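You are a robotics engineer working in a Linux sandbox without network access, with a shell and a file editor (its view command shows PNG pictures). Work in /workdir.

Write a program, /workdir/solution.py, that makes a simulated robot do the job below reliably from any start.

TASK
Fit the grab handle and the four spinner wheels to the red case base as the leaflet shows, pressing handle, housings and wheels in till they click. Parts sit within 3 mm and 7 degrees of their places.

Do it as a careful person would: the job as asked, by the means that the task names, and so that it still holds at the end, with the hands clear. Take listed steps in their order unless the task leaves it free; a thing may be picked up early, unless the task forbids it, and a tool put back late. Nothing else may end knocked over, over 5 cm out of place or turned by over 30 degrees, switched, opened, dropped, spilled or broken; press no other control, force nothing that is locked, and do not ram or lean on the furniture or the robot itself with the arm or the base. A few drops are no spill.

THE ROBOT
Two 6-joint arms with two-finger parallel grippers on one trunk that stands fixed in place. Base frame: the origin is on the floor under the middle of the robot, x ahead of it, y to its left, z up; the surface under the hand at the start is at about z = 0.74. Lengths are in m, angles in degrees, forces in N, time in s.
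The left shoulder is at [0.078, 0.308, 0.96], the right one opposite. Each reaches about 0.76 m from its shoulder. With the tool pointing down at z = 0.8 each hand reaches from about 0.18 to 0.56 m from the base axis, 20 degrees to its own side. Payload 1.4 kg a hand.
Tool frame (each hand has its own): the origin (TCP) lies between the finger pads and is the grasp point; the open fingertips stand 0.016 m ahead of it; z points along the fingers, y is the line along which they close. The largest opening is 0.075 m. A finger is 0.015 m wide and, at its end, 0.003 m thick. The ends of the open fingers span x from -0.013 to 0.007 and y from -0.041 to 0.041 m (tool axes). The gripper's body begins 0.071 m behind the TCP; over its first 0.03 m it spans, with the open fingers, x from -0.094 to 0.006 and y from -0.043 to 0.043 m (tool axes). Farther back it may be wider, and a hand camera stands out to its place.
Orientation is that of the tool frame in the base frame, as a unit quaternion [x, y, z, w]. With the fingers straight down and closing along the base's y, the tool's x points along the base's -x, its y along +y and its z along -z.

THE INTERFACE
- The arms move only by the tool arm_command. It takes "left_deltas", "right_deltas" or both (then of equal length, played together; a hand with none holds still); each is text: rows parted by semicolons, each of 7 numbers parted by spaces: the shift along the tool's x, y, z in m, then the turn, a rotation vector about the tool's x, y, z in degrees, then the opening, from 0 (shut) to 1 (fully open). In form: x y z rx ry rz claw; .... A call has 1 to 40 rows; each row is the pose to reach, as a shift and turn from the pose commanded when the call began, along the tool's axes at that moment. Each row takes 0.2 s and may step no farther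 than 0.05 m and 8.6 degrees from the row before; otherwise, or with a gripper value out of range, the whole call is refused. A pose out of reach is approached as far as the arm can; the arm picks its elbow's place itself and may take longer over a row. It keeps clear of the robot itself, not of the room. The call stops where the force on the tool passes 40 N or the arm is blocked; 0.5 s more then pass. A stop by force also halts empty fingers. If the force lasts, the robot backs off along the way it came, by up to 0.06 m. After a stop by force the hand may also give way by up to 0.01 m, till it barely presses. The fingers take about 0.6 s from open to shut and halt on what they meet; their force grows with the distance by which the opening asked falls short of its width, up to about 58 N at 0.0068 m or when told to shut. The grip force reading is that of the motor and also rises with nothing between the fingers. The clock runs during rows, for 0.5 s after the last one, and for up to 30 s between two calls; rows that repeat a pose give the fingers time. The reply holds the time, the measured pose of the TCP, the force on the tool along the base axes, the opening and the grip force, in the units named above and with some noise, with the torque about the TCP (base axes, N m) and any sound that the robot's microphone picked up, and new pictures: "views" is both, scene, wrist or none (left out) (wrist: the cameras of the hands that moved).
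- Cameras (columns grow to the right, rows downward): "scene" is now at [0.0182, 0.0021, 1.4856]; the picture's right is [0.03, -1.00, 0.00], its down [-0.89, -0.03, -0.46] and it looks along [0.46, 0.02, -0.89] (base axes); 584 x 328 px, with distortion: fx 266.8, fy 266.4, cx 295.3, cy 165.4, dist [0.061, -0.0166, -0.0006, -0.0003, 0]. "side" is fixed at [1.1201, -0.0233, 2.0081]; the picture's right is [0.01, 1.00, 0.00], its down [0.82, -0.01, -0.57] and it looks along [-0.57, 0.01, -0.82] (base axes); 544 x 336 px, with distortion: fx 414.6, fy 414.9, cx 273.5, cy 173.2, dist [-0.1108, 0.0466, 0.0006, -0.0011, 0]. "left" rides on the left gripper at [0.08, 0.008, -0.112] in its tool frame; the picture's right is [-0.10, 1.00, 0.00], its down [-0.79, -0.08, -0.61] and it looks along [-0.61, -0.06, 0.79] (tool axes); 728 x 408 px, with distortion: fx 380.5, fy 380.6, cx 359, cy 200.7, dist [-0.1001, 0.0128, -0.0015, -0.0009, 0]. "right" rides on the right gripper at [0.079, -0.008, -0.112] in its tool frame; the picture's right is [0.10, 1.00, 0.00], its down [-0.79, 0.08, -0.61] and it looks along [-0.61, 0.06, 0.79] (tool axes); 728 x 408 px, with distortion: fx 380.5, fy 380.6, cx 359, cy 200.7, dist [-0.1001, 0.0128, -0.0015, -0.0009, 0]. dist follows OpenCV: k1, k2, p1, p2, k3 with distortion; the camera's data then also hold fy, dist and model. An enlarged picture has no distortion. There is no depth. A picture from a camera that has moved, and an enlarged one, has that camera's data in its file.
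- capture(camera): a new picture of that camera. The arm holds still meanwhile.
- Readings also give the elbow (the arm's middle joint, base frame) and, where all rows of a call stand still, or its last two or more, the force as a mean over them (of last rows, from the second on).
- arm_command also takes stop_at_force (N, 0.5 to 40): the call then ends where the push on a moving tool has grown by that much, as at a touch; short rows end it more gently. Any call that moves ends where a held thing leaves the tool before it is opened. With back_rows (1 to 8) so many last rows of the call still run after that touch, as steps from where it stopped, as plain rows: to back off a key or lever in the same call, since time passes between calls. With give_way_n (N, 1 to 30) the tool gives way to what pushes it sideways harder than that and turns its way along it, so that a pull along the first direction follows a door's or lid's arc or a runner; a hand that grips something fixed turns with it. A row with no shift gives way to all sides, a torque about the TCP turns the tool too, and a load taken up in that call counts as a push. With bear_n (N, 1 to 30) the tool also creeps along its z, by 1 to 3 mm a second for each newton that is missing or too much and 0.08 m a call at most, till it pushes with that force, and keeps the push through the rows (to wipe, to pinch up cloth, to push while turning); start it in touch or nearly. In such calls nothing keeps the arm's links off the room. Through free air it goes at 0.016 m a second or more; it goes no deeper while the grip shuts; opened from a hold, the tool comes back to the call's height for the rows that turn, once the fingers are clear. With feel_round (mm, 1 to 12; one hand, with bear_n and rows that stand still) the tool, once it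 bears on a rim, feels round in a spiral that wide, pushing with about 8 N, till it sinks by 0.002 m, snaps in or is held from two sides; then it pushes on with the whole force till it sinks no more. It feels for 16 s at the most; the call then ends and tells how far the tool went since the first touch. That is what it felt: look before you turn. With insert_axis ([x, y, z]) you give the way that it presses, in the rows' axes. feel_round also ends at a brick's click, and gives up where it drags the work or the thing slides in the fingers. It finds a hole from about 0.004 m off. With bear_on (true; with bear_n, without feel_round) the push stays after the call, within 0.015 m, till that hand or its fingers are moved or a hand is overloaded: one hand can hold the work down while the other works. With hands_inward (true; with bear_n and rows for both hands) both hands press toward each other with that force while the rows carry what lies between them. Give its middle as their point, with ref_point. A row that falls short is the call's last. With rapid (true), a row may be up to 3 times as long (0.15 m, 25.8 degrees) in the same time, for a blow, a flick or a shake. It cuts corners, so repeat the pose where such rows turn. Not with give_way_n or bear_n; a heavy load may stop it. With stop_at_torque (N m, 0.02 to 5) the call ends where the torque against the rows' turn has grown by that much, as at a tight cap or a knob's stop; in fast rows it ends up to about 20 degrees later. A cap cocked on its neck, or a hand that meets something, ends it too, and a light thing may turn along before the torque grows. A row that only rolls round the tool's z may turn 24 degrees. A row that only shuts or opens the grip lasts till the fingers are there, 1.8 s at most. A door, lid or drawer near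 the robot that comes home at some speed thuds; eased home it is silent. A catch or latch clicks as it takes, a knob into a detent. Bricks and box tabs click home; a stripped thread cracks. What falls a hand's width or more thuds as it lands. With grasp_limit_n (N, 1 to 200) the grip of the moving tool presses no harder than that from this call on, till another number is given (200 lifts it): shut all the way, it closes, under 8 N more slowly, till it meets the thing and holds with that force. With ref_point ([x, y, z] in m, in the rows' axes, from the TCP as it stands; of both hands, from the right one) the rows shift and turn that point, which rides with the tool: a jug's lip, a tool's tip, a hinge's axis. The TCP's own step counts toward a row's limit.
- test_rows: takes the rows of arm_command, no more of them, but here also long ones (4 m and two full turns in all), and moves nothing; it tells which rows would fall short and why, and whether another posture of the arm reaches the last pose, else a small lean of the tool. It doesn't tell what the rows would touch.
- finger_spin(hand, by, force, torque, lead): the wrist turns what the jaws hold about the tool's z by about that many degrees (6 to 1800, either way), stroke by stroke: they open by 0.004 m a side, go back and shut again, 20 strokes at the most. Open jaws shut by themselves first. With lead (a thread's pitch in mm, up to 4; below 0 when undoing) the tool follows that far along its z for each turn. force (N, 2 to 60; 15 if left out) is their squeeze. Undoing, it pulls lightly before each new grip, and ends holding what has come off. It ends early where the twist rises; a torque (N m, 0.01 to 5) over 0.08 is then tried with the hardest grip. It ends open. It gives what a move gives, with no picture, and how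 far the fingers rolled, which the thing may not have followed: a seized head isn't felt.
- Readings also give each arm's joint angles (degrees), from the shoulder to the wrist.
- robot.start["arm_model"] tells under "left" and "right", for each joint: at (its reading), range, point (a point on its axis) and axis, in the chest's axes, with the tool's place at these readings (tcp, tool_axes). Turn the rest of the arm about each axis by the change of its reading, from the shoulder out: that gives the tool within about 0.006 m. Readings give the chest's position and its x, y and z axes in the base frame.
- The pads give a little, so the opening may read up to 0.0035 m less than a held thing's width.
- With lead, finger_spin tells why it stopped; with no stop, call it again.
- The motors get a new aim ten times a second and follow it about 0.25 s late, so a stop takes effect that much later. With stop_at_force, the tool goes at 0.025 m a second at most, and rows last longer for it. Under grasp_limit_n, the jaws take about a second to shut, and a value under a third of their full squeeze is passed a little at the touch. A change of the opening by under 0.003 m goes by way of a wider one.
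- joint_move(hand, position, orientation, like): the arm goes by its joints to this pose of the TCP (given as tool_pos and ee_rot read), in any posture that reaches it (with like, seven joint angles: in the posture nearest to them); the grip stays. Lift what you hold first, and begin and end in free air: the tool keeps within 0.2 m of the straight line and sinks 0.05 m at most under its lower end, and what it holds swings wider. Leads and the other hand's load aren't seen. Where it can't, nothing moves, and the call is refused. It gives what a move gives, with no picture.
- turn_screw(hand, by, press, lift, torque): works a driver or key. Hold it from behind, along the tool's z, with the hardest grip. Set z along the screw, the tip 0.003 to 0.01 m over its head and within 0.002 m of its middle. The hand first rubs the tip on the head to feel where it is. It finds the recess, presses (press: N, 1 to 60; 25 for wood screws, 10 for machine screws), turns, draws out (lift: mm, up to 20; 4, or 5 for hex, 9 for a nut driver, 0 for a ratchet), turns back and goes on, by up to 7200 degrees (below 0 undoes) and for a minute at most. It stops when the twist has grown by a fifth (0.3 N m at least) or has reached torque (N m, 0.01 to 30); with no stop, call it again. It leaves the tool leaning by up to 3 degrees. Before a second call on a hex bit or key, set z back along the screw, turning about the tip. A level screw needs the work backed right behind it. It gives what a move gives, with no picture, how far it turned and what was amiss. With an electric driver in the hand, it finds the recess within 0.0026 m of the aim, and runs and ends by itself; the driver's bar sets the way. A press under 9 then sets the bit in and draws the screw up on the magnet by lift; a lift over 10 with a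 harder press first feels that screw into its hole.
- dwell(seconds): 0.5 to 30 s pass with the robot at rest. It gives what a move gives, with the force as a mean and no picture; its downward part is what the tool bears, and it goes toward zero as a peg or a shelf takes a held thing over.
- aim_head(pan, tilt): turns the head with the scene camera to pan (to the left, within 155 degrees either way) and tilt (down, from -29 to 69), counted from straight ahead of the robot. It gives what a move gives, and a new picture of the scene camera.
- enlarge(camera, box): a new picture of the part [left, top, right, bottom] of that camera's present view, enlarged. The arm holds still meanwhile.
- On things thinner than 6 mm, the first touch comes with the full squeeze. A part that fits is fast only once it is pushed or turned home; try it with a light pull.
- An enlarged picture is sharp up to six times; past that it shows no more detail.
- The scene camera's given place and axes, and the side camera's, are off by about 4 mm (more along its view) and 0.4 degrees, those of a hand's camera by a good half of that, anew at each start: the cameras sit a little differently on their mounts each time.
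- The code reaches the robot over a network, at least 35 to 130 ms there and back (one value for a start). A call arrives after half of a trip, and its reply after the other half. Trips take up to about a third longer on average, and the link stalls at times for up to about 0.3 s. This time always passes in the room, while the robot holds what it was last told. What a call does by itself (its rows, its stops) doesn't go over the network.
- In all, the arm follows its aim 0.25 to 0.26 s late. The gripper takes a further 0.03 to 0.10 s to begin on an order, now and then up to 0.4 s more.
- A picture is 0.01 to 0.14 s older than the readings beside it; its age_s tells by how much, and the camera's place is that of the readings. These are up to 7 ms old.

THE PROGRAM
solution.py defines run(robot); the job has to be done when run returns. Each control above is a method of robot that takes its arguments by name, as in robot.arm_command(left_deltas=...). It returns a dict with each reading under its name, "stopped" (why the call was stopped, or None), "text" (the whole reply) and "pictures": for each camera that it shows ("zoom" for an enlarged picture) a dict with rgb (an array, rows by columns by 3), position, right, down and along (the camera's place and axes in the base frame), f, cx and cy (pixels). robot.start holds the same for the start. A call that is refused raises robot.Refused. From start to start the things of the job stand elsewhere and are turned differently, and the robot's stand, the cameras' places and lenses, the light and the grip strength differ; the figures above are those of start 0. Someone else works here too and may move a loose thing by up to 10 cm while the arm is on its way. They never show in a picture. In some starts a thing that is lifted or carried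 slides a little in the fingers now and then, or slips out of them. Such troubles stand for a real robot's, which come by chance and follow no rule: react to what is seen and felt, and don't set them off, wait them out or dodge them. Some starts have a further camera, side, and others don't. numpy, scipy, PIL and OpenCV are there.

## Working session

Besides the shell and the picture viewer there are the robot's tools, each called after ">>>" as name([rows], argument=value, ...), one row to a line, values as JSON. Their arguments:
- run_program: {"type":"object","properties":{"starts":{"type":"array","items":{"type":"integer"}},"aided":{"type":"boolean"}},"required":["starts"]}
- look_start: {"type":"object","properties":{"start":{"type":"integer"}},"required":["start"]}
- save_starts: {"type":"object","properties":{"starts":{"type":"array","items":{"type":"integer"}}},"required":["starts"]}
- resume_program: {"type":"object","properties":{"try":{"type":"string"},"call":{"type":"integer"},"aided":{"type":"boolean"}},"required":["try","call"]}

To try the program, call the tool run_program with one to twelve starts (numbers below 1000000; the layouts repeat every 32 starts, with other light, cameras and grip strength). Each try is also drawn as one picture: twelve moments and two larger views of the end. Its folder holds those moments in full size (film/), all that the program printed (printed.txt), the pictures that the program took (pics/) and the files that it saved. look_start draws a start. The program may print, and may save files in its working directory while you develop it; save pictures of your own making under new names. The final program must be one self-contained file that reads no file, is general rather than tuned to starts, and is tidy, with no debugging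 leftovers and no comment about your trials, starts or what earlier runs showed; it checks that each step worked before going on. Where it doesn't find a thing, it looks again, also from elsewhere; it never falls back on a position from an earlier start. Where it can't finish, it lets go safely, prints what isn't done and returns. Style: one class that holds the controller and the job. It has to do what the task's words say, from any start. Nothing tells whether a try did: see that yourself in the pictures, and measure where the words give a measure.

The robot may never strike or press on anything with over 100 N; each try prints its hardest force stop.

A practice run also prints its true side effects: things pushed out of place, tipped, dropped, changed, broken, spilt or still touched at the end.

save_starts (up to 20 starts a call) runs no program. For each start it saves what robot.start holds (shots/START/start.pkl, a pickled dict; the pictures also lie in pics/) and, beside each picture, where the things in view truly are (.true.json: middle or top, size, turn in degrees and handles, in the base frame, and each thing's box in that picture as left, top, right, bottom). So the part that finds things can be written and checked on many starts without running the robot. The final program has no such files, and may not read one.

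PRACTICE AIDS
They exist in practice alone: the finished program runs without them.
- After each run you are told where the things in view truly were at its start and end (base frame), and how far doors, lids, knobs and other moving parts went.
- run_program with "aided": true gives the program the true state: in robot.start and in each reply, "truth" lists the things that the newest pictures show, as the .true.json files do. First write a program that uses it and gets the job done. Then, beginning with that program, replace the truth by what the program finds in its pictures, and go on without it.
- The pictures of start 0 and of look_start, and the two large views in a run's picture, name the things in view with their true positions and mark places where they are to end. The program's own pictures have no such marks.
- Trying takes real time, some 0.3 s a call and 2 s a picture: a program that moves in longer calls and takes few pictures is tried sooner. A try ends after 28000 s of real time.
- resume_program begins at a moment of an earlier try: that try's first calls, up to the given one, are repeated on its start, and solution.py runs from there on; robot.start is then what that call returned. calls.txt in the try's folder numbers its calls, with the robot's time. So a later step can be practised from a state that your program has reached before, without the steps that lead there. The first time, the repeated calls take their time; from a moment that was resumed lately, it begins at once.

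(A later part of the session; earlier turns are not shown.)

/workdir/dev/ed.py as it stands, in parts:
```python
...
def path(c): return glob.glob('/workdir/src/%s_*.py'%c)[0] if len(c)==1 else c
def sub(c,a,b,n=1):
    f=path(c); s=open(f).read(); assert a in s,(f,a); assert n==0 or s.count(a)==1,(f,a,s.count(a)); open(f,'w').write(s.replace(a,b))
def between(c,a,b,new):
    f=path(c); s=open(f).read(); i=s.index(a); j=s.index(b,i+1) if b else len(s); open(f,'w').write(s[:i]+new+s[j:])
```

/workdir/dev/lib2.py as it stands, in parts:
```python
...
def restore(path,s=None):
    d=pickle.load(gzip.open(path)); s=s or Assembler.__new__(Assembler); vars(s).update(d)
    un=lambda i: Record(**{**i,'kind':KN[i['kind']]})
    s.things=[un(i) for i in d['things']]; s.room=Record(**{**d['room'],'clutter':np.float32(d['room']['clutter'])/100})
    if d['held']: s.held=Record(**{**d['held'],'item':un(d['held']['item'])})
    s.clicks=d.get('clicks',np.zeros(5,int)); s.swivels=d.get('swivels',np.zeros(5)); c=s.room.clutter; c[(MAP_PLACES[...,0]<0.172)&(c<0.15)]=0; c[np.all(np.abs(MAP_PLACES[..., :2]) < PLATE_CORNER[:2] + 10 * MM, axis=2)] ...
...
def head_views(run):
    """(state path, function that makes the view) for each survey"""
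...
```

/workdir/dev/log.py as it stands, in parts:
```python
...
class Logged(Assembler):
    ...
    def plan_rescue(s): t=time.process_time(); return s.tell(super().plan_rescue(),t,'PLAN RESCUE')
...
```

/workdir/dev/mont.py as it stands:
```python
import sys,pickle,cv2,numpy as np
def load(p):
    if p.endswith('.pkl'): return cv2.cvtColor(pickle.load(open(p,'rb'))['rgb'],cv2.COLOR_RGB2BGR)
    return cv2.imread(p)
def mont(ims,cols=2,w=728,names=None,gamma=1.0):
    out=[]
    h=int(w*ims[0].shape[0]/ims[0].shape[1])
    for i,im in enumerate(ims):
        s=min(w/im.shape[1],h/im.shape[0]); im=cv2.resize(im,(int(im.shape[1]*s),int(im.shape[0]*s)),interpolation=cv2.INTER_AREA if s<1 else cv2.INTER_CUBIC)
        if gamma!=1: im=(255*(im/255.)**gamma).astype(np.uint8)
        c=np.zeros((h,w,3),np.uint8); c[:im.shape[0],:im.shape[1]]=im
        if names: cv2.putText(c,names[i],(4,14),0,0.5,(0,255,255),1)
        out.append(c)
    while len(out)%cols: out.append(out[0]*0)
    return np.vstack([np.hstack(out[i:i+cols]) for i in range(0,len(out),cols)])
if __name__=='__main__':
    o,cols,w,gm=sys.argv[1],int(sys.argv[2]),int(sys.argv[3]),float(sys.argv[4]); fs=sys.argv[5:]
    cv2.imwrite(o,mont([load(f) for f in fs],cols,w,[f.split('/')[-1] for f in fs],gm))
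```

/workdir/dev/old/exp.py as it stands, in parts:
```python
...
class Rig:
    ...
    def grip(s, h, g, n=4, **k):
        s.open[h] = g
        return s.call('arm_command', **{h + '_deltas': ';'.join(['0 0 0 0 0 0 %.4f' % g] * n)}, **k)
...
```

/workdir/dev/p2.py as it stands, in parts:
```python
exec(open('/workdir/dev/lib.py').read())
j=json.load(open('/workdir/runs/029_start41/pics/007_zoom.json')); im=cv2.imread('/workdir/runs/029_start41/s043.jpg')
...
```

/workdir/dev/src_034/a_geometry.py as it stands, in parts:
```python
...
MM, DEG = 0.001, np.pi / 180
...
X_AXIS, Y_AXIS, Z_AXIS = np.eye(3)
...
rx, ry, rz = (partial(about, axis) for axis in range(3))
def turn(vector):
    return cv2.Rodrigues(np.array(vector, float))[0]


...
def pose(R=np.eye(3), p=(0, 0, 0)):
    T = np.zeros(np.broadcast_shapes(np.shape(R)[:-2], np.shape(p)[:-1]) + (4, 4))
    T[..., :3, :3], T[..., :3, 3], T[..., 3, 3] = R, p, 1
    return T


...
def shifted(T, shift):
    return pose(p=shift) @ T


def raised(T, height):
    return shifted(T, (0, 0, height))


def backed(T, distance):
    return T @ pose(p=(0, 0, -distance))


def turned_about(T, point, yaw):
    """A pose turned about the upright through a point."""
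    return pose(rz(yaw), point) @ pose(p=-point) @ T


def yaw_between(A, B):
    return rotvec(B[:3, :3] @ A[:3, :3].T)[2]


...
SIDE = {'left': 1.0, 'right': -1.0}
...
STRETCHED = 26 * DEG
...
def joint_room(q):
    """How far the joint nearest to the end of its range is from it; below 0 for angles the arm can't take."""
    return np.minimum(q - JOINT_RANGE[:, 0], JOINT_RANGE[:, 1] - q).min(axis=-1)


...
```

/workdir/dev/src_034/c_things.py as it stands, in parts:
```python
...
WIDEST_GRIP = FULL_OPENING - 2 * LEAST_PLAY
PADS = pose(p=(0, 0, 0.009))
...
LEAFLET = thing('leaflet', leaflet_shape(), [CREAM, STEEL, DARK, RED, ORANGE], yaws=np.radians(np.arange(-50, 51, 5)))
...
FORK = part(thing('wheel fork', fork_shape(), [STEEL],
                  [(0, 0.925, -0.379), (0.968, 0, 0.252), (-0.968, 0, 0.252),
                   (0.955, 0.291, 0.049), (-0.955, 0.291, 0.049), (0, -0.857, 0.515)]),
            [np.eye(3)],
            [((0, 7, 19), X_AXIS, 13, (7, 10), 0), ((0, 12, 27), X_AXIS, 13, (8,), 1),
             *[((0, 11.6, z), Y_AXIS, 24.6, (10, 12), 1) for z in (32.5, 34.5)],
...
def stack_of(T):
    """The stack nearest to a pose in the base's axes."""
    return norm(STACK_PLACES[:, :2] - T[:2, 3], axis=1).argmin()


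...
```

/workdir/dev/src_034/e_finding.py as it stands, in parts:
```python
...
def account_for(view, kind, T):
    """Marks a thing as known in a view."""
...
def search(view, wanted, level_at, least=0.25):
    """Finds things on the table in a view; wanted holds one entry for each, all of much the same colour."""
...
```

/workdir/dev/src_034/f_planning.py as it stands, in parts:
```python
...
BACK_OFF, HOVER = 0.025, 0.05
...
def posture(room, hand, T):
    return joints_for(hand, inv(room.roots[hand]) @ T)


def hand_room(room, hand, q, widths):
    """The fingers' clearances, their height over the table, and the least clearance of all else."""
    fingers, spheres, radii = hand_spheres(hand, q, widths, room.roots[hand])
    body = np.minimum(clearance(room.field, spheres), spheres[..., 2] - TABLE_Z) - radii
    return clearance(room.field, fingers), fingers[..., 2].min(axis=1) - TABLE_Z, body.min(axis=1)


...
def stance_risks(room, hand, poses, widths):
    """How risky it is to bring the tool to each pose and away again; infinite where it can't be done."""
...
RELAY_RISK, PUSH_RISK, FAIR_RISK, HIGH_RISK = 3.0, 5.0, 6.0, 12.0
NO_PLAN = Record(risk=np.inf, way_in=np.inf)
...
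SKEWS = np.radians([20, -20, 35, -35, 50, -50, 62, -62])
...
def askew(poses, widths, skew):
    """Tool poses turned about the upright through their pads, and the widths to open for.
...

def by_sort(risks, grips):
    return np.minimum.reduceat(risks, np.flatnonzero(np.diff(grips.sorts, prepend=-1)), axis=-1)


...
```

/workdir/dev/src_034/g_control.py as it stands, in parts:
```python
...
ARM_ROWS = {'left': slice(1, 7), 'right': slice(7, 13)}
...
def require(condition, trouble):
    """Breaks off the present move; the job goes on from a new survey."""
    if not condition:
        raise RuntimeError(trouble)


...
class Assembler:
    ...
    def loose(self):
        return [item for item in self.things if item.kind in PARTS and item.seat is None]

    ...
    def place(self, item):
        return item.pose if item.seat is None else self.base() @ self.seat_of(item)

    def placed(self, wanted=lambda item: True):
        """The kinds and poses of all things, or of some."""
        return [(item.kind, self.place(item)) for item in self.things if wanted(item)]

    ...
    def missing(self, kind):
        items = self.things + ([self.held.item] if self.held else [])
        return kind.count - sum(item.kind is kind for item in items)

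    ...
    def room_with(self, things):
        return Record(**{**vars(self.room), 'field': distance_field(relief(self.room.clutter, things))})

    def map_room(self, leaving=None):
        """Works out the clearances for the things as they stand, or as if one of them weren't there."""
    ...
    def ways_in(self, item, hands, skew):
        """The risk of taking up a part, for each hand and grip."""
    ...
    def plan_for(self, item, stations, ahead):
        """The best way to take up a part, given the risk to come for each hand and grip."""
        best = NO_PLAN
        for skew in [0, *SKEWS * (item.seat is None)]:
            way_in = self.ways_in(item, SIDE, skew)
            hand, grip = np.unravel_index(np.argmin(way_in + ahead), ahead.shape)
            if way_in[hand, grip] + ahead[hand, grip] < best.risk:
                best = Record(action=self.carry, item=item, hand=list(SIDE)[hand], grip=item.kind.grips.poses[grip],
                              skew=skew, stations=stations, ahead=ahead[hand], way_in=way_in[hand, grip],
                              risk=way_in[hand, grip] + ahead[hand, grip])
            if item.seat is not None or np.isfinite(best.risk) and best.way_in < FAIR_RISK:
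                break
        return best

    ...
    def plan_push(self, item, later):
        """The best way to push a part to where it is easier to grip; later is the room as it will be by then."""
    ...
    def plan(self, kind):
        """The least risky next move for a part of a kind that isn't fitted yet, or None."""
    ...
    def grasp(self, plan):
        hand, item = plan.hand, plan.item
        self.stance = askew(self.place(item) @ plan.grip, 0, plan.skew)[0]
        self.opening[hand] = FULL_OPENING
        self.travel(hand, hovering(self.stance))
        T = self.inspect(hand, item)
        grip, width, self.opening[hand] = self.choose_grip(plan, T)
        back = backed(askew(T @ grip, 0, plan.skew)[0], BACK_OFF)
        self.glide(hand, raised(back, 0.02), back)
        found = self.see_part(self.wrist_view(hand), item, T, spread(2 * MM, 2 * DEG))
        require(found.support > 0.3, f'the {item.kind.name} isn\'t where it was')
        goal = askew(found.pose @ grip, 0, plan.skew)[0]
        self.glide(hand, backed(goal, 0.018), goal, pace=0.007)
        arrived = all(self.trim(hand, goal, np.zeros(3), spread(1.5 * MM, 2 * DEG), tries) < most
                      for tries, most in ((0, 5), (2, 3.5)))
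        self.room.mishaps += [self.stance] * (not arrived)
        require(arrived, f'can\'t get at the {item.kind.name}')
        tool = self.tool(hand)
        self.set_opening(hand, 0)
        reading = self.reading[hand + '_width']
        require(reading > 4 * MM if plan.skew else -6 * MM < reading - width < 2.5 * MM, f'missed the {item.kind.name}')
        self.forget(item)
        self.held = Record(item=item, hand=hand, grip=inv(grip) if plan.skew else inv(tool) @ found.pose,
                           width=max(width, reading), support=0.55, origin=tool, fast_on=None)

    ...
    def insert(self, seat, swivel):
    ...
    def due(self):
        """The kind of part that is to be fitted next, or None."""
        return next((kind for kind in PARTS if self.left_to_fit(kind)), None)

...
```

```bash
cd /workdir && cat dev/r1.py dev/ed.py && cat > dev/q7.py <<'EOF'
from lib2 import *
import time
for run in sys.argv[1:]:
  run='/workdir/runs/'+run
  hv=head_views(run)
  for p,make in hv[:12:2]:
    s=restore(p); v=make(); t=time.time(); s.things=[i for i in s.things if i.kind is not FORK or i.seat is not None]
    if s.held: continue
    for i in s.things: account_for(v,i.kind,s.place(i))
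    f=search(v,[FORK]*s.missing(FORK),s.level_at)
    print(run[-11:],p[-7:],' | '.join('(%.3f %.3f) up %.0f q %.2f'%(*x.pose[:2,3],np.arccos(x.pose[2,2])/DEG,x.quality) for x in sorted(f,key=lambda x:x.pose[1,3])),'%.0fs'%(time.time()-t),flush=True)
EOF
cd dev && python3 q7.py 035_start31 035_start63
```

```text
from lib import *
def truth(n):
    seen=[]
    for f in glob.glob(f'/workdir/shots/{n}/pics/000_*.true.json'):
        t=json.load(open(f)); t=t if isinstance(t,list) else t.get('things',t)
        for o in t:
            if not any(o['name']==s['name'] and o['centre']==s['centre'] for s in seen): seen.append(o)
    return seen
"""dev: sub(letter, old, new) edits a source piece"""
import glob
def path(c): return glob.glob('/workdir/src/%s_*.py'%c)[0] if len(c)==1 else c
def sub(c,a,b,n=1):
    f=path(c); s=open(f).read(); assert a in s,(f,a); assert n==0 or s.count(a)==1,(f,a,s.count(a)); open(f,'w').write(s.replace(a,b))
def between(c,a,b,new):
    f=path(c); s=open(f).read(); i=s.index(a); j=s.index(b,i+1) if b else len(s); open(f,'w').write(s[:i]+new+s[j:])
035_start31 0011.pk (0.454 0.187) up 150 q 0.38 | (0.598 0.316) up 105 q 0.41 | (0.459 0.368) up 69 q 0.40 | (0.403 0.393) up 67 q 0.41 3s
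035_start31 0064.pk (0.461 0.188) up 17 q 0.40 | (0.598 0.316) up 105 q 0.42 | (0.458 0.368) up 69 q 0.40 | (0.403 0.393) up 68 q 0.41 4s
035_start31 0136.pk (0.462 0.189) up 3 q 0.49 | (0.598 0.316) up 104 q 0.43 | (0.459 0.368) up 68 q 0.41 | (0.404 0.393) up 67 q 0.41 5s
035_start31 0203.pk (0.462 0.189) up 2 q 0.49 | (0.597 0.316) up 105 q 0.39 | (0.459 0.368) up 69 q 0.42 | (0.403 0.393) up 68 q 0.40 2s
035_start31 0275.pk (0.462 0.189) up 3 q 0.48 | (0.597 0.316) up 105 q 0.40 | (0.403 0.393) up 68 q 0.41 1s
035_start63 0011.pk (0.457 0.207) up 164 q 0.37 | (0.602 0.341) up 103 q 0.44 | (0.463 0.390) up 71 q 0.38 | (0.406 0.417) up 68 q 0.38 4s
035_start63 0068.pk (0.466 0.211) up 2 q 0.48 | (0.603 0.341) up 104 q 0.45 | (0.462 0.391) up 68 q 0.40 | (0.406 0.417) up 68 q 0.36 3s
035_start63 0133.pk (0.466 0.211) up 3 q 0.50 | (0.603 0.341) up 104 q 0.43 | (0.462 0.391) up 70 q 0.38 | (0.406 0.417) up 68 q 0.39 2s
035_start63 0199.pk (0.465 0.211) up 2 q 0.46 | (0.602 0.341) up 104 q 0.42 | (0.462 0.391) up 67 q 0.43 | (0.406 0.417) up 68 q 0.37 3s
035_start63 0266.pk (0.465 0.211) up 1 q 0.46 | (0.602 0.341) up 104 q 0.42 | (0.406 0.417) up 68 q 0.38 3s
035_start63 0326.pk (0.278 0.198) up 67 q 0.42 | (0.458 0.208) up 164 q 0.37 | (0.602 0.341) up 104 q 0.41 3s
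```

```bash
cd /workdir && cat > /tmp/e2.py <<'EOF'
import sys; sys.path.insert(0,'/workdir/dev')
from ed import *
sub('c',"(-0.955, 0.291, 0.049), (0, -0.857, 0.515)]),","(-0.955, 0.291, 0.049), (0, -0.857, 0.515), (0, 0, -1)]),")
EOF
python3 /tmp/e2.py; cat dev/lib.py | head -20; cd dev && python3 q7.py 035_start31 035_start63; grep -n -E "SURVEY|PLAN|SETBACK|ANEW" ../runs/035_start58/log.txt | sed -n 26,50p | cut -c1-220
```

```text
"""dev: loads the source modules into one namespace, plus drawing and shape bundle helpers"""
import glob, pickle, json, time, sys, os
for _f in sorted(glob.glob('/workdir/src/[a-z]_*.py')):
    exec(compile(open(_f).read(), _f, 'exec'))
np.set_printoptions(precision=2, suppress=True, linewidth=160)
CAM0 = {h: pose(np.array([[-0.098 * s, 0.9952, 0], [-0.787, -0.0775 * s, -0.612], [-0.6093, -0.06 * s, 0.7907]]).T, [0.08, 0.008 * s, -0.112]) for h, s in SIDE.items()}
def load(p): return pickle.load(open(p, 'rb'))
def readT(r, h): return pose(Rotation.from_quat(r[h + '_ee_rot']).as_matrix(), r[h + '_tool_pos'])
def canvas(view, scale=1, gamma=1.0):
    im = cv2.resize(cv2.cvtColor(view.rgb, cv2.COLOR_RGB2BGR), None, fx=scale, fy=scale, interpolation=cv2.INTER_CUBIC)
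    return (255 * (im / 255.) ** gamma).astype(np.uint8)
def draw(view, shape, T, screens=(), im=None, scale=1, colour=(0, 255, 255), gamma=1.0):
    if im is None: im = canvas(view, scale, gamma)
    s = edge_samples(view, shape, T, screens, spacing=3.0 / scale, most=6000)
    if len(s.edge):
        for p in np.rint((edge_lines(view, shape, T, s)[0] + 0.5) * scale - 0.5).astype(int): im[p[1], p[0]] = colour
    return im
def grid(ims, cols, w=None):
    h0, w0 = ims[0].shape[:2]; w = w or w0; h = int(h0 * w / w0)
    ims = [cv2.resize(i, (w, h), interpolation=cv2.INTER_AREA) if i.shape[:2] != (h, w) else i for i in ims]
035_start31 0011.pk (0.462 0.189) up 3 q 0.51 | (0.598 0.316) up 105 q 0.38 | (0.459 0.368) up 69 q 0.40 | (0.403 0.393) up 67 q 0.41 2s
035_start31 0064.pk (0.462 0.189) up 3 q 0.50 | (0.598 0.316) up 105 q 0.42 | (0.458 0.368) up 69 q 0.40 | (0.403 0.393) up 68 q 0.41 2s
035_start31 0136.pk (0.462 0.189) up 3 q 0.50 | (0.598 0.316) up 104 q 0.43 | (0.459 0.368) up 68 q 0.41 | (0.404 0.393) up 67 q 0.41 5s
035_start31 0203.pk (0.462 0.189) up 3 q 0.50 | (0.597 0.316) up 105 q 0.39 | (0.459 0.368) up 69 q 0.42 | (0.403 0.393) up 68 q 0.40 2s
035_start31 0275.pk (0.462 0.189) up 3 q 0.49 | (0.597 0.316) up 105 q 0.40 | (0.403 0.393) up 68 q 0.41 1s
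035_start63 0011.pk (0.466 0.211) up 4 q 0.48 | (0.602 0.341) up 103 q 0.44 | (0.463 0.390) up 71 q 0.38 | (0.406 0.417) up 68 q 0.38 1s
035_start63 0068.pk (0.466 0.211) up 4 q 0.48 | (0.603 0.341) up 104 q 0.45 | (0.462 0.391) up 68 q 0.40 | (0.406 0.417) up 68 q 0.36 1s
035_start63 0133.pk (0.466 0.211) up 3 q 0.49 | (0.603 0.341) up 104 q 0.43 | (0.462 0.391) up 70 q 0.38 | (0.406 0.417) up 68 q 0.39 1s
035_start63 0199.pk (0.466 0.211) up 3 q 0.48 | (0.602 0.341) up 104 q 0.42 | (0.462 0.391) up 67 q 0.43 | (0.406 0.417) up 68 q 0.37 1s
035_start63 0266.pk (0.466 0.212) up 4 q 0.48 | (0.602 0.341) up 104 q 0.42 | (0.406 0.417) up 68 q 0.38 1s
035_start63 0326.pk (0.278 0.198) up 67 q 0.42 | (0.466 0.211) up 3 q 0.47 | (0.602 0.341) up 104 q 0.41 1s
453:SURVEY s107 call 439 clock 568 real 661 cpu 112 (+2.0) missing [] ba0.51 le0.76 st0.64 st0.61 wh0.50 wh0.44 wh0.49 wh0.45 fo0.43
454:PLAN skew 99 wheel fork left (0.351 0.091 0.812) up 0 risk 0.0 tilt 0 cpu 0.3
477:SURVEY s113 call 460 clock 592 real 703 cpu 117 (+2.0) missing [] ba0.52 le0.76 st0.64 st0.62 wh0.51 wh0.44 wh0.49 wh0.45 fo0.44
479:   ANEW wheel fork [('(0.737 0.253 0.754)', 0.0)]
480:SURVEY s115 call 470 clock 635 real 831 cpu 188 (+2.1) missing [] ba0.52 le0.76 st0.64 st0.59 wh0.49 wh0.49 wh0.44 wh0.46 fo0.44
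481:SETBACK call 470 RuntimeError: no wheel fork is in sight and within reach 
482:SURVEY s116 call 476 clock 635 real 945 cpu 265 (+1.6) missing [] ba0.52 le0.76 st0.64 st0.61 wh0.50 wh0.50 fo0.45 wh0.44 wh0.46
483:PLAN skew 20 wheel fork left (0.736 0.251 0.753) up 67 risk 35.8 tilt 53 cpu 74.1
499:SURVEY s121 call 500 clock 728 real 1097 cpu 344 (+2.2) missing [] ba0.52 le0.76 st0.64 st0.60 wh0.50 wh0.50 wh0.44 wh0.45 fo0.48
500:PLAN skew 0 wheel fork left (0.273 0.385 0.754) up 69 risk 3.5 tilt 39 cpu 0.6
536:SURVEY s130 call 533 clock 770 real 1147 cpu 350 (+2.0) missing [] ba0.52 le0.76 st0.64 st0.62 wh0.51 wh0.49 wh0.44 wh0.46
537:PLAN skew 0 twin wheel right (0.316 -0.405 0.765) up 8 risk 0.1 tilt 7 cpu 0.4
595:SURVEY s142 call 585 clock 825 real 1204 cpu 357 (+1.8) missing [] ba0.52 le0.76 st0.64 st0.60 wh0.49 wh0.43 wh0.45
596:PLAN skew 0 twin wheel right (0.505 -0.457 0.765) up 6 risk 1.3 tilt 21 cpu 0.3
664:SURVEY s156 call 648 clock 889 real 1265 cpu 366 (+2.3) missing [] ba0.52 le0.76 st0.64 st0.61 wh0.44 wh0.45
665:PLAN skew 0 twin wheel right (0.255 -0.106 0.765) up 1 risk 3.0 tilt 1 cpu 0.4
707:SURVEY s165 call 684 clock 930 real 1299 cpu 372 (+2.1) missing [] ba0.52 le0.76 st0.64 st0.59 wh0.45
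708:PLAN skew 0 twin wheel right (0.390 -0.381 0.768) up 11 risk 0.8 tilt 26 cpu 0.3
766:SURVEY s177 call 735 clock 988 real 1351 cpu 381 (+2.2) missing [] ba0.52 le0.76 st0.64 st0.66
```

```bash
cd /workdir && cat > dev/q8.py <<'EOF'
from lib2 import *
import time
s=restore('/workdir/runs/035_start58/state0460.pk')
f=[i for i in s.loose() if i.kind is FORK][0]; print(f.pose, [(i.kind.name,i.pose[:3,3]) for i in s.things if i.kind is LEAFLET])
for h in SIDE: print(h,s.state[ARM_ROWS[h]][0]/DEG,s.state[ARM_ROWS[h]][3][:3]*1e3)
room=s.map_room(leaving=f); g=FORK.grips
for skew in [0,*SKEWS]:
    poses,widths=askew(f.pose@g.poses,g.widths,skew)
    hand='left'
    tilt=np.arccos(np.clip(-poses[:,2,2],-1,1)); use=np.flatnonzero((tilt<80*DEG)&(widths<=WIDEST_GRIP)); n0=len(use)
    back=backed(poses[use],BACK_OFF)
    q=posture(room,hand,np.array([poses[use],back,raised(poses[use],0.035),raised(back,HOVER)]))
    slack=np.minimum(joint_room(q),85*DEG-np.abs(q[...,4])).min(axis=0); elbow=q[:3,:,2].min(axis=0)
    k=(slack>7*DEG)&(elbow>STRETCHED+2*DEG); use=use[k]; q=q[:,k]
    fingers,height,body=hand_room(room,hand,q[0],widths[use]); touching=np.sum(fingers==0,axis=1)
    r=s.ways_in(f,['left'],skew)[0]
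    print('skew %.0f'%(skew/DEG),n0,'reach',len(use),'height ok',(height>-4*MM).sum(),'body ok',(body>2*MM).sum(),'touch ok',(touching<9).sum(),'all',np.isfinite(r).sum(),'min %.1f'%r.min())
    for j in np.argsort(-np.minimum(height+4*MM,body-2*MM))[:4]: print('     w %.1f tilt %.0f h %.1f body %.1f elbow %.0f slack %.0f camup %.1f'%(g.widths[use[j]]*1e3,tilt[use[j]]/DEG,height[j]*1e3,body[j]*1e3,elbow[k][j]/DEG,slack[k][j]/DEG,poses[use[j],2,0]))
t=time.time(); p=s.plan_push(f,s.room_with(s.placed(lambda o:o is not f))); print('push',p.risk,time.time()-t)
EOF
cd dev && python3 q8.py; python3 mont.py /tmp/m.png 2 640 1 ../runs/035_start58/w114.jpg ../runs/035_start58/w117.jpg ../runs/035_start58/w118.jpg ../runs/035_start58/s113.jpg; sed -n 483,494p ../runs/035_start58/log.txt | cut -c1-200
```

```text
[[-0.74  0.22  0.63  0.73]
 [-0.67 -0.35 -0.66  0.25]
 [ 0.08 -0.91  0.41  0.75]
 [ 0.    0.    0.    1.  ]] [('leaflet', array([ 0.62, -0.01,  0.74]))]
left [-0.33  0.44 -0.17 -0.8   0.74 -2.2 ] [2.75 0.98 1.87]
right [ 0.38  0.16 -0.74 -2.57 -1.26 -1.76] [-9.33 -0.44 -0.08]
skew 0 417 reach 35 height ok 22 body ok 0 touch ok 34 all 0 min inf
     w 29.2 tilt 55 h -5.5 body 0.0 elbow 59 slack 45 camup -0.6
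     w 29.2 tilt 46 h -0.8 body 0.0 elbow 44 slack 30 camup -0.6
     w 29.2 tilt 46 h -2.5 body 0.0 elbow 43 slack 29 camup -0.6
     w 29.2 tilt 55 h -4.1 body 0.0 elbow 60 slack 45 camup -0.6
skew 20 417 reach 43 height ok 23 body ok 0 touch ok 39 all 0 min inf
     w 29.2 tilt 55 h 2.3 body -3.2 elbow 59 slack 45 camup -0.8
     w 29.2 tilt 54 h 4.4 body -3.4 elbow 44 slack 30 camup -0.8
     w 29.2 tilt 55 h 0.9 body -4.6 elbow 58 slack 44 camup -0.8
     w 29.2 tilt 54 h 2.9 body -4.8 elbow 43 slack 29 camup -0.8
skew -20 417 reach 26 height ok 5 body ok 0 touch ok 26 all 0 min inf
     w 29.2 tilt 46 h -4.4 body 0.0 elbow 36 slack 22 camup -0.6
     w 29.2 tilt 46 h -2.7 body 0.0 elbow 38 slack 24 camup -0.6
     w 29.2 tilt 55 h -7.0 body 0.0 elbow 66 slack 48 camup -0.6
     w 29.2 tilt 46 h -6.5 body -1.2 elbow 45 slack 31 camup -0.4
skew 35 417 reach 48 height ok 19 body ok 0 touch ok 41 all 0 min inf
     w 29.2 tilt 55 h 1.4 body -3.2 elbow 59 slack 45 camup -0.8
     w 29.2 tilt 54 h 3.9 body -3.4 elbow 56 slack 42 camup -0.8
     w 29.2 tilt 55 h -0.1 body -4.6 elbow 58 slack 44 camup -0.8
     w 29.2 tilt 54 h 2.5 body -4.8 elbow 55 slack 41 camup -0.8
skew -35 417 reach 23 height ok 0 body ok 2 touch ok 23 all 0 min inf
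     w 29.2 tilt 46 h -10.0 body 0.0 elbow 51 slack 37 camup -0.4
     w 29.2 tilt 55 h -10.5 body 9.6 elbow 62 slack 47 camup -0.6
     w 29.2 tilt 46 h -11.8 body 0.0 elbow 50 slack 36 camup -0.4
     w 29.2 tilt 55 h -12.0 body 9.6 elbow 61 slack 46 camup -0.6
skew 50 168 reach 24 height ok 6 body ok 0 touch ok 22 all 0 min inf
     w 10.0 tilt 55 h -3.6 body -8.9 elbow 59 slack 45 camup -0.8
     w 10.0 tilt 54 h -1.4 body -9.0 elbow 64 slack 48 camup -0.8
     w 10.0 tilt 55 h -4.7 body -10.0 elbow 58 slack 44 camup -0.8
     w 10.0 tilt 54 h -2.6 body -10.2 elbow 63 slack 48 camup -0.8
skew -50 168 reach 13 height ok 0 body ok 0 touch ok 12 all 0 min inf
     w 10.0 tilt 46 h -11.7 body -10.2 elbow 43 slack 22 camup 0.4
     w 10.0 tilt 46 h -13.1 body -11.6 elbow 42 slack 22 camup 0.4
     w 10.0 tilt 67 h -13.7 body -21.5 elbow 45 slack 27 camup -0.7
     w 10.0 tilt 67 h -14.5 body -22.3 elbow 44 slack 27 camup -0.7
skew 62 96 reach 20 height ok 4 body ok 0 touch ok 14 all 0 min inf
     w 10.0 tilt 55 h -5.3 body -8.9 elbow 47 slack 33 camup -0.8
     w 10.0 tilt 54 h -2.2 body -9.0 elbow 62 slack 47 camup -0.8
     w 10.0 tilt 55 h -6.4 body -10.0 elbow 46 slack 32 camup -0.8
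     w 10.0 tilt 54 h -3.4 body -10.2 elbow 61 slack 47 camup -0.8
skew -62 96 reach 8 height ok 0 body ok 0 touch ok 8 all 0 min inf
     w 10.0 tilt 76 h -24.6 body -31.3 elbow 52 slack 18 camup -0.6
     w 10.0 tilt 76 h -25.1 body -31.8 elbow 50 slack 18 camup -0.6
     w 10.0 tilt 59 h -23.1 body -38.5 elbow 52 slack 24 camup 0.4
     w 10.0 tilt 59 h -24.2 body -39.6 elbow 51 slack 24 camup 0.4
push inf 1.2678771018981934
PLAN skew 20 wheel fork left (0.736 0.251 0.753) up 67 risk 35.8 tilt 53 cpu 74.1
 look w117 call 478 left [  1  65  57   9 -24  22]
   part 0.48 n179 [ 1.3 -2.1  0.5 -1.  -0.9 -0.2]
   grip w29.2 open 45.1 tilt 52 [  0.  -10.   -3.2]
 look w118 call 480 left [  1  69  57   8 -23  22]
   part 0.47 n161 [ 0.  -1.1 -2.6  0.  -0.3  0.7]
   trim 0.9 in 0
   trim 0.9 in 0
   opening 0.0 -> 27.3 call 482
 look w119 call 485 left [  1  71  44  18 -22  21]
   held 0.21 n141 [-1.  -0.3 -1.8 -2.2  2.5 -0.5] | 0.28 n136 [ 0.  -0.  -0.5  0.   0.3  0.2] | 0.49 n139 [-0.  -0.2 -0.2 -0.1 -0.2  2.4]
STATION (0.280 0.391 0.754) table relay onward 5.3 tilt 49 call 485
```

View /tmp/m.png

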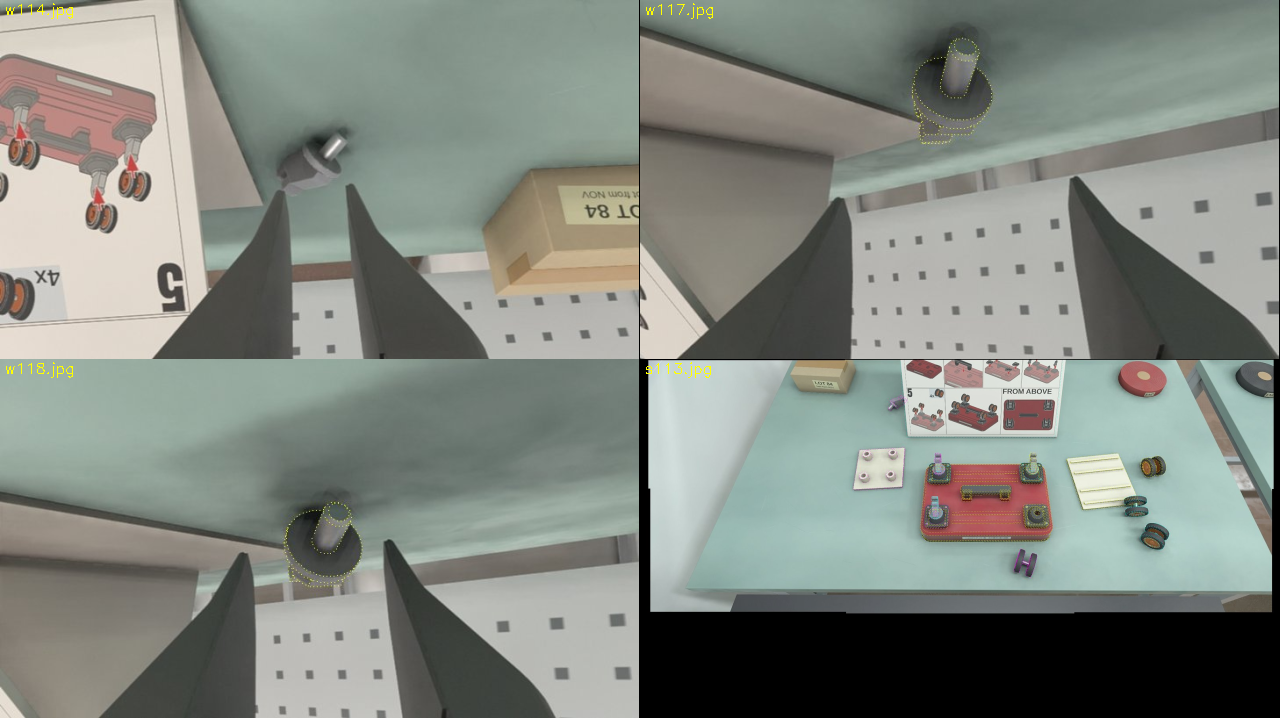

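```bash
cd /workdir && nproc && free -g | head -2 && cat > dev/q9.py <<'EOF'
from lib2 import *
import time,cProfile,pstats
s=restore('/workdir/runs/035_start58/state0460.pk')
f=[i for i in s.loose() if i.kind is FORK][0]; g=FORK.grips; print(len(g.poses))
def askew2(poses,widths,v):
    a=norm(v); p=(poses@PADS)[...,:3,3]
    return pose(turn(v),p)@pose(p=-p)@poses,(widths+22*MM*np.sin(a))/np.cos(a)
T0=f.pose.copy(); rng=np.random.default_rng(0)
for dy in (0,-0.005,-0.01,-0.02):
    f.pose=shifted(T0,(0,dy,0)); room=s.map_room(leaving=f); full=s.map_room().field; room=Record(**vars(s.map_room(leaving=f))); roomf=Record(**{**vars(room),'field':full})
    res=[]; t=time.time()
    for k in range(100):
        v=rng.uniform(-1,1,3)*(12,12,45)*DEG
        poses,widths=askew2(f.pose@g.poses,g.widths,v)
        r=np.maximum(stance_risks(room,'left',poses,g.widths),stance_risks(roomf,'left',poses,widths)); res.append((r.min(),*(v/DEG)))
    res=np.array(sorted(res)); print(dy,np.isfinite(res[:,0]).sum(),res[:3],time.time()-t)
f.pose=T0
cProfile.run('p=s.plan(FORK)','/tmp/prof'); pstats.Stats('/tmp/prof').sort_stats('cumtime').print_stats(16)
EOF
cd dev && python3 q9.py 2>&1 | cut -c1-160
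```

```text
2
               total        used        free      shared  buff/cache   available
Mem:               3           0           3           0           0           3
1203
0 14 [[ 8.31 -9.98  7.98 25.84]
 [10.33 -7.61 11.11 27.08]
 [10.73 -0.34  9.35 39.06]] 1.038619041442871
-0.005 10 [[ 10.21  -9.99  -4.25  38.48]
 [ 13.02   4.66   2.05  20.96]
 [ 14.85  10.24  -1.99 -10.27]] 0.95155930519104
-0.01 7 [[ 12.02  -8.42  -9.9   21.35]
 [ 12.91  -4.84  11.43 -12.16]
 [ 13.83   9.82  -2.32  28.83]] 0.8995909690856934
-0.02 4 [[ 18.07   9.9   -8.32 -21.58]
 [ 18.61 -10.13  -2.8  -30.16]
 [ 24.26   9.75   4.87 -26.39]] 1.071674108505249
Wed Dec 23 00:53:04 2026    /tmp/prof

         1551953 function calls (1551951 primitive calls) in 69.473 seconds

   Ordered by: cumulative time
   List reduced from 235 to 16 due to restriction <16>

   ncalls  tottime  percall  cumtime  percall filename:lineno(function)
        1    0.000    0.000   69.473   69.473 {built-in method builtins.exec}
        1    0.000    0.000   69.472   69.472 <string>:1(<module>)
        1    0.001    0.001   69.472   69.472 /workdir/src/g_control.py:672(plan)
      3/1    0.004    0.001   64.125   64.125 /workdir/src/g_control.py:642(plan_freeing)
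      700    1.418    0.002   63.836    0.091 /workdir/src/f_planning.py:119(stance_risks)
       18    0.731    0.041   62.825    3.490 /workdir/src/f_planning.py:225(weigh)
        5    0.014    0.003   59.523   11.905 /workdir/src/g_control.py:630(plan_fetch)
     3182    1.019    0.000   48.978    0.015 /workdir/src/f_planning.py:106(hand_room)
     7958   11.565    0.001   31.556    0.004 /workdir/src/f_planning.py:97(clearance)
       11    0.014    0.001   30.593    2.781 /workdir/src/f_planning.py:231(least_risks)
     3182    0.353    0.000   16.074    0.005 /workdir/src/f_planning.py:34(hand_spheres)
     8203    6.732    0.001   12.273    0.001 /workdir/src/f_planning.py:44(cells_of)
     9546    5.849    0.001   12.228    0.001 /workdir/src/f_planning.py:39(<genexpr>)
    13402    8.086    0.001    8.114    0.001 /workdir/src/a_geometry.py:56(apply)
```

```bash
cd /workdir && grep -n -E "skew|SKEWS|turned_about" src/*.py dev/log.py dev/brief.py | cut -c1-170
```

```text
src/a_geometry.py:81:def turned_about(T, point, yaw):
src/c_things.py:111:    return turned_about(seat, STACK_PLACES[stack_of(seat)], yaw)
src/d_edges.py:82:    skew = norm(strips[2] - strips[0], axis=2)[:, 3:-3] / 2
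src/d_edges.py:84:    clear = np.maximum((b - 0.8 * skew - 0.5 * np.minimum(rise[:, :-4], rise[:, 4:])) / level - 0.008, 0)
src/f_planning.py:215:SKEWS = np.radians([20, -20, 35, -35, 50, -50, 62, -62])
src/f_planning.py:256:def askew(poses, widths, skew):
src/f_planning.py:261:    wider = (widths + 22 * MM * np.abs(np.sin(skew))) / np.cos(skew)
src/f_planning.py:262:    return turned_about(poses, (poses @ PADS)[..., :3, 3], skew), wider
src/g_control.py:569:    def ways_in(self, item, hands, skew):
src/g_control.py:572:        poses, widths = askew(T @ grips.poses, grips.widths, skew)
src/g_control.py:574:        if skew and np.isfinite(risks).any():
src/g_control.py:576:            risks += 3 + abs(skew) / (12 * DEG) + 2 * grips.risks
src/g_control.py:582:        for skew in [0, *SKEWS * (item.seat is None)]:
src/g_control.py:583:            way_in = self.ways_in(item, SIDE, skew)
src/g_control.py:587:                              skew=skew, stations=stations, ahead=ahead[hand], way_in=way_in[hand, grip],
src/g_control.py:721:        risks = self.ways_in(item, [plan.hand], plan.skew)[0] + plan.ahead + (turned / (20 * DEG)) ** 2
src/g_control.py:725:        stance, width = askew(self.place(item) @ grips.poses[best], grips.widths[best], plan.skew)
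src/g_control.py:734:        self.stance = askew(self.place(item) @ plan.grip, 0, plan.skew)[0]
src/g_control.py:739:        back = backed(askew(T @ grip, 0, plan.skew)[0], BACK_OFF)
src/g_control.py:743:        goal = askew(found.pose @ grip, 0, plan.skew)[0]
src/g_control.py:752:        require(reading > 4 * MM if plan.skew else -6 * MM < reading - width < 2.5 * MM, f'missed the {item.kind.name}')
src/g_control.py:754:        self.held = Record(item=item, hand=hand, grip=inv(grip) if plan.skew else inv(tool) @ found.pose,
dev/log.py:71:        if p and p.action==s.push: say(tag,'skew 77 %s %s %s up 0 risk %.1f tilt %.0f'%(p.item.kind.name,p.hand,short(p.item.pose),p.risk,tilt_of(p.stance))
dev/log.py:72:        elif p: kind=p.item.kind; say(tag,'skew %.0f'%(p.skew/DEG if p.action==s.carry else 99),'%s %s %s up %.0f risk %.1f tilt %.0f cpu %.1f'%(kind.name,p
dev/brief.py:7:        m=re.match(r'PLAN( RESCUE)? skew (\S+) \w+ (\w+) (\w)\w+ \((\S+) (\S+) \S+\) up (\d+) risk (\S+) tilt (\d+)',l)
```

```bash
cd /workdir && cat > /tmp/e3.py <<'EOF'
import sys; sys.path.insert(0,'/workdir/dev')
from ed import *
between('a',"def turned_about(T, point, yaw):","def yaw_between","""def turned_about(T, point, R):
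    return pose(R, point) @ pose(p=-point) @ T


""")
sub('c',"STACK_PLACES[stack_of(seat)], yaw)","STACK_PLACES[stack_of(seat)], rz(yaw))")
sub('f',"SKEWS = np.radians([20, -20, 35, -35, 50, -50, 62, -62])","SKEWS = np.outer(np.radians([0, 20, -20, 35, -35, 50, -50, 62, -62]), Z_AXIS)\nMOST_ODD_SKEW = np.radians([12, 12, 45])")
between('f',"def askew(poses, widths, skew):","def by_sort",'''def askew(poses, widths, skew):
    """Tool poses turned about their pads by a rotation vector (robot's axes), and the widths to open for.

    Fingers that shut from there turn the part on the table, till they hold it much as the grip was meant to.
    """
    wider = (widths + 22 * MM * np.sin(norm(skew))) / np.cos(norm(skew))
    return turned_about(poses, (poses @ PADS)[..., :3, 3], turn(skew)), wider


''')
sub('g',"        if skew and np.isfinite(risks).any():","        if skew.any() and np.isfinite(risks).any():")
sub('g',"risks += 3 + abs(skew) / (12 * DEG) + 2 * grips.risks","risks += 3 + norm(skew) / (12 * DEG) + norm(skew[:2]) / (4 * DEG) + 2 * grips.risks")
sub('g','''        """The best way to take up a part, given the risk to come for each hand and grip."""
        best = NO_PLAN
        for skew in [0, *SKEWS * (item.seat is None)]:
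''','''        """The best way to take up a part, given the risk to come for each hand and grip.

        Where a straight grip is risky it tries askew ones, and as a last resort ones that lean at odd angles.
        """
        best, skews = NO_PLAN, [*SKEWS, *MOST_ODD_SKEW * self.chance.uniform(-1, 1, (60, 3))]
        for skew in skews if item.seat is None and np.isfinite(ahead).any() else SKEWS[:1]:
            if best.way_in < (HIGH_RISK if skew[:2].any() else FAIR_RISK):
                break
''')
sub('g','''            if item.seat is not None or np.isfinite(best.risk) and best.way_in < FAIR_RISK:
                break
''','')
sub('g',"""        reading = self.reading[hand + '_width']
        require(reading > 4 * MM if plan.skew else -6 * MM < reading - width < 2.5 * MM, f'missed the {item.kind.name}')
""","""        reading, skewed = self.reading[hand + '_width'], plan.skew.any()
        require(reading > 4 * MM if skewed else -6 * MM < reading - width < 2.5 * MM, f'missed the {item.kind.name}')
""")
sub('g',"grip=inv(grip) if plan.skew else","grip=inv(grip) if skewed else")
sub('/workdir/dev/log.py',"'skew %.0f'%(p.skew/DEG if p.action==s.carry else 99)","'skew %s'%(('%.0f,%.0f,%.0f'%tuple(p.skew/DEG) if p.skew[:2].any() else '%.0f'%(p.skew[2]/DEG)) if p.action==s.carry else 99)")
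EOF
python3 /tmp/e3.py; awk 'length>120' src/*.py; cat > dev/q10.py <<'EOF'
from lib2 import *
import time,re
for run in sys.argv[1:]:
    run='/workdir/runs/'+run; L=open(run+'/log.txt').read().split('\n')
    for k,l in enumerate(L):
        m=re.match(r'SURVEY s\d+ call (\d+)',l)
        if not m: continue
        n=L[k+1]; m2=re.match(r'PLAN( RESCUE)? skew (\S+) .* risk (\S+) tilt \d+( cpu \S+)?',n)
        if not m2 or float(m2[3])<12: continue
        s=restore(run+'/state%04d.pk'%int(m[1])); t=time.time()
        p=s.plan_rescue() if m2[1] else s.plan(s.due())
        print(run[-11:],m[1],n[5:],'=>',p and (p.action.__name__,p.item.kind.name[-4:],p.hand,getattr(p,'skew',np.zeros(3))/DEG,'risk %.1f way_in %.1f'%(p.risk,getattr(p,'way_in',0))),'%.0fs'%(time.time()-t),flush=True)
EOF
cd dev && (timeout 560 python3 q10.py 035_start58 035_start29 035_start57 035_start59 032_start52 > /tmp/o1.txt & timeout 560 python3 q10.py 032_start80 032_start50 032_start41 032_start84 > /tmp/o2.txt; wait); cat /tmp/o1.txt /tmp/o2.txt | cut -c1-220
```

```text
035_start58 476 skew 20 wheel fork left (0.736 0.251 0.753) up 67 risk 35.8 tilt 53 cpu 74.1 => ('carry', 'fork', 'left', array([ 0.,  0., 20.]), 'risk 35.8 way_in 20.7') 78s
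035_start29 33 skew -50 grab handle right (0.198 -0.276 0.750) up 1 risk 23.9 tilt 16 cpu 32.4 => ('carry', 'ndle', 'right', array([  3.72,   9.93, -39.13]), 'risk 20.0 way_in 16.6') 39s
035_start57 464 skew 0 wheel fork left (0.286 0.296 0.755) up 104 risk 17.5 tilt 16 cpu 6.8 => ('carry', 'fork', 'left', array([0., 0., 0.]), 'risk 17.5 way_in 0.1') 7s
035_start59 414 skew 0 wheel fork left (0.567 0.422 0.758) up 122 risk 25.7 tilt 37 cpu 6.1 => ('carry', 'fork', 'left', array([0., 0., 0.]), 'risk 25.7 way_in 3.1') 8s
035_start59 439 skew 0 wheel fork left (0.341 0.394 0.756) up 104 risk 15.2 tilt 14 cpu 5.6 => ('carry', 'fork', 'left', array([0., 0., 0.]), 'risk 15.2 way_in 0.8') 7s
035_start59 466 skew 0 wheel fork left (0.279 0.449 0.755) up 104 risk 12.2 tilt 44 cpu 6.4 => ('carry', 'fork', 'left', array([0., 0., 0.]), 'risk 12.2 way_in 8.1') 7s
032_start52 471 skew 0 wheel fork left (0.227 0.062 0.753) up 67 risk 17.9 tilt 7 cpu 7.7 => ('carry', 'fork', 'left', array([0., 0., 0.]), 'risk 17.9 way_in 11.8') 6s
032_start52 506 skew 0 wheel fork right (0.263 -0.117 0.754) up 69 risk 15.7 tilt 27 cpu 6.4 => ('carry', 'fork', 'right', array([0., 0., 0.]), 'risk 15.7 way_in 3.4') 8s
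032_start80 407 skew 0 wheel fork left (0.604 0.086 0.753) up 58 risk 20.1 tilt 39 cpu 12.4 => ('carry', 'fork', 'left', array([0., 0., 0.]), 'risk 20.1 way_in 1.5') 15s
032_start80 433 skew 0 wheel fork right (0.359 0.089 0.755) up 70 risk 14.9 tilt 20 cpu 9.5 => ('carry', 'fork', 'right', array([0., 0., 0.]), 'risk 14.9 way_in 0.2') 13s
032_start80 524 skew 0 wheel fork left (0.680 0.119 0.754) up 67 risk 33.8 tilt 46 cpu 6.2 => ('carry', 'fork', 'left', array([0., 0., 0.]), 'risk 33.8 way_in 6.2') 8s
032_start80 551 skew 0 wheel fork right (0.358 0.110 0.753) up 67 risk 17.2 tilt 22 cpu 4.7 => ('carry', 'fork', 'right', array([0., 0., 0.]), 'risk 17.2 way_in 1.6') 7s
032_start80 579 skew 0 wheel fork right (0.406 -0.464 0.754) up 68 risk 12.4 tilt 23 cpu 5.4 => ('carry', 'fork', 'right', array([0., 0., 0.]), 'risk 12.4 way_in 0.3') 7s
032_start50 331 skew 0 wheel fork left (0.580 0.519 0.756) up 72 risk 16.3 tilt 22 cpu 11.1 => ('carry', 'fork', 'left', array([0., 0., 0.]), 'risk 16.3 way_in 0.2') 13s
032_start50 412 skew 0 wheel fork left (0.366 0.318 0.756) up 105 risk 31.9 tilt 1 cpu 4.4 => ('carry', 'fork', 'left', array([ 10.26,  11.23, -43.68]), 'risk 19.3 way_in 15.1') 7s
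032_start50 438 skew 0 wheel fork left (0.426 0.368 0.756) up 104 risk 23.3 tilt 60 cpu 4.5 => ('carry', 'fork', 'left', array([ 10.26,  11.23, -43.68]), 'risk 21.3 way_in 17.1') 8s
032_start50 649 skew 0 twin wheel right (0.750 -0.249 0.765) up 26 risk 14.9 tilt 54 cpu 15.4 => ('carry', 'heel', 'right', array([0., 0., 0.]), 'risk 14.9 way_in 6.3') 19s
032_start50 687 skew 0 twin wheel right (0.744 -0.124 0.765) up 4 risk 19.6 tilt 52 cpu 7.2 => ('carry', 'heel', 'right', array([0., 0., 0.]), 'risk 19.6 way_in 8.5') 7s
032_start41 340 skew 0 wheel fork left (0.624 0.400 0.761) up 93 risk 14.8 tilt 48 cpu 5.4 => ('carry', 'fork', 'left', array([0., 0., 0.]), 'risk 14.8 way_in 3.6') 6s
032_start41 357 skew 0 wheel fork left (0.628 0.403 0.761) up 94 risk 23.4 tilt 49 cpu 6.7 => ('carry', 'fork', 'left', array([0., 0., 0.]), 'risk 23.4 way_in 12.2') 9s
032_start41 460 skew 0 wheel fork left (0.383 0.349 0.755) up 103 risk 25.4 tilt 2 cpu 5.1 => ('carry', 'fork', 'left', array([0., 0., 0.]), 'risk 25.4 way_in 0.0') 8s
032_start41 486 skew 0 wheel fork right (0.349 -0.024 0.759) up 111 risk 17.7 tilt 62 cpu 5.3 => ('carry', 'fork', 'right', array([0., 0., 0.]), 'risk 17.7 way_in 3.5') 9s
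032_start41 705 skew 0 twin wheel right (0.729 -0.105 0.765) up 6 risk 17.9 tilt 51 cpu 6.9 => ('carry', 'heel', 'right', array([0., 0., 0.]), 'risk 17.9 way_in 5.5') 7s
032_start84 483 skew 0 wheel fork left (0.218 0.065 0.754) up 68 risk 16.0 tilt 8 cpu 5.3 => ('carry', 'fork', 'left', array([0., 0., 0.]), 'risk 16.0 way_in 9.9') 6s
032_start84 500 skew -35 wheel fork left (0.218 0.065 0.754) up 68 risk 18.8 tilt 8 cpu 4.8 => ('carry', 'fork', 'left', array([ -0.,  -0., -35.]), 'risk 18.8 way_in 12.0') 6s
```

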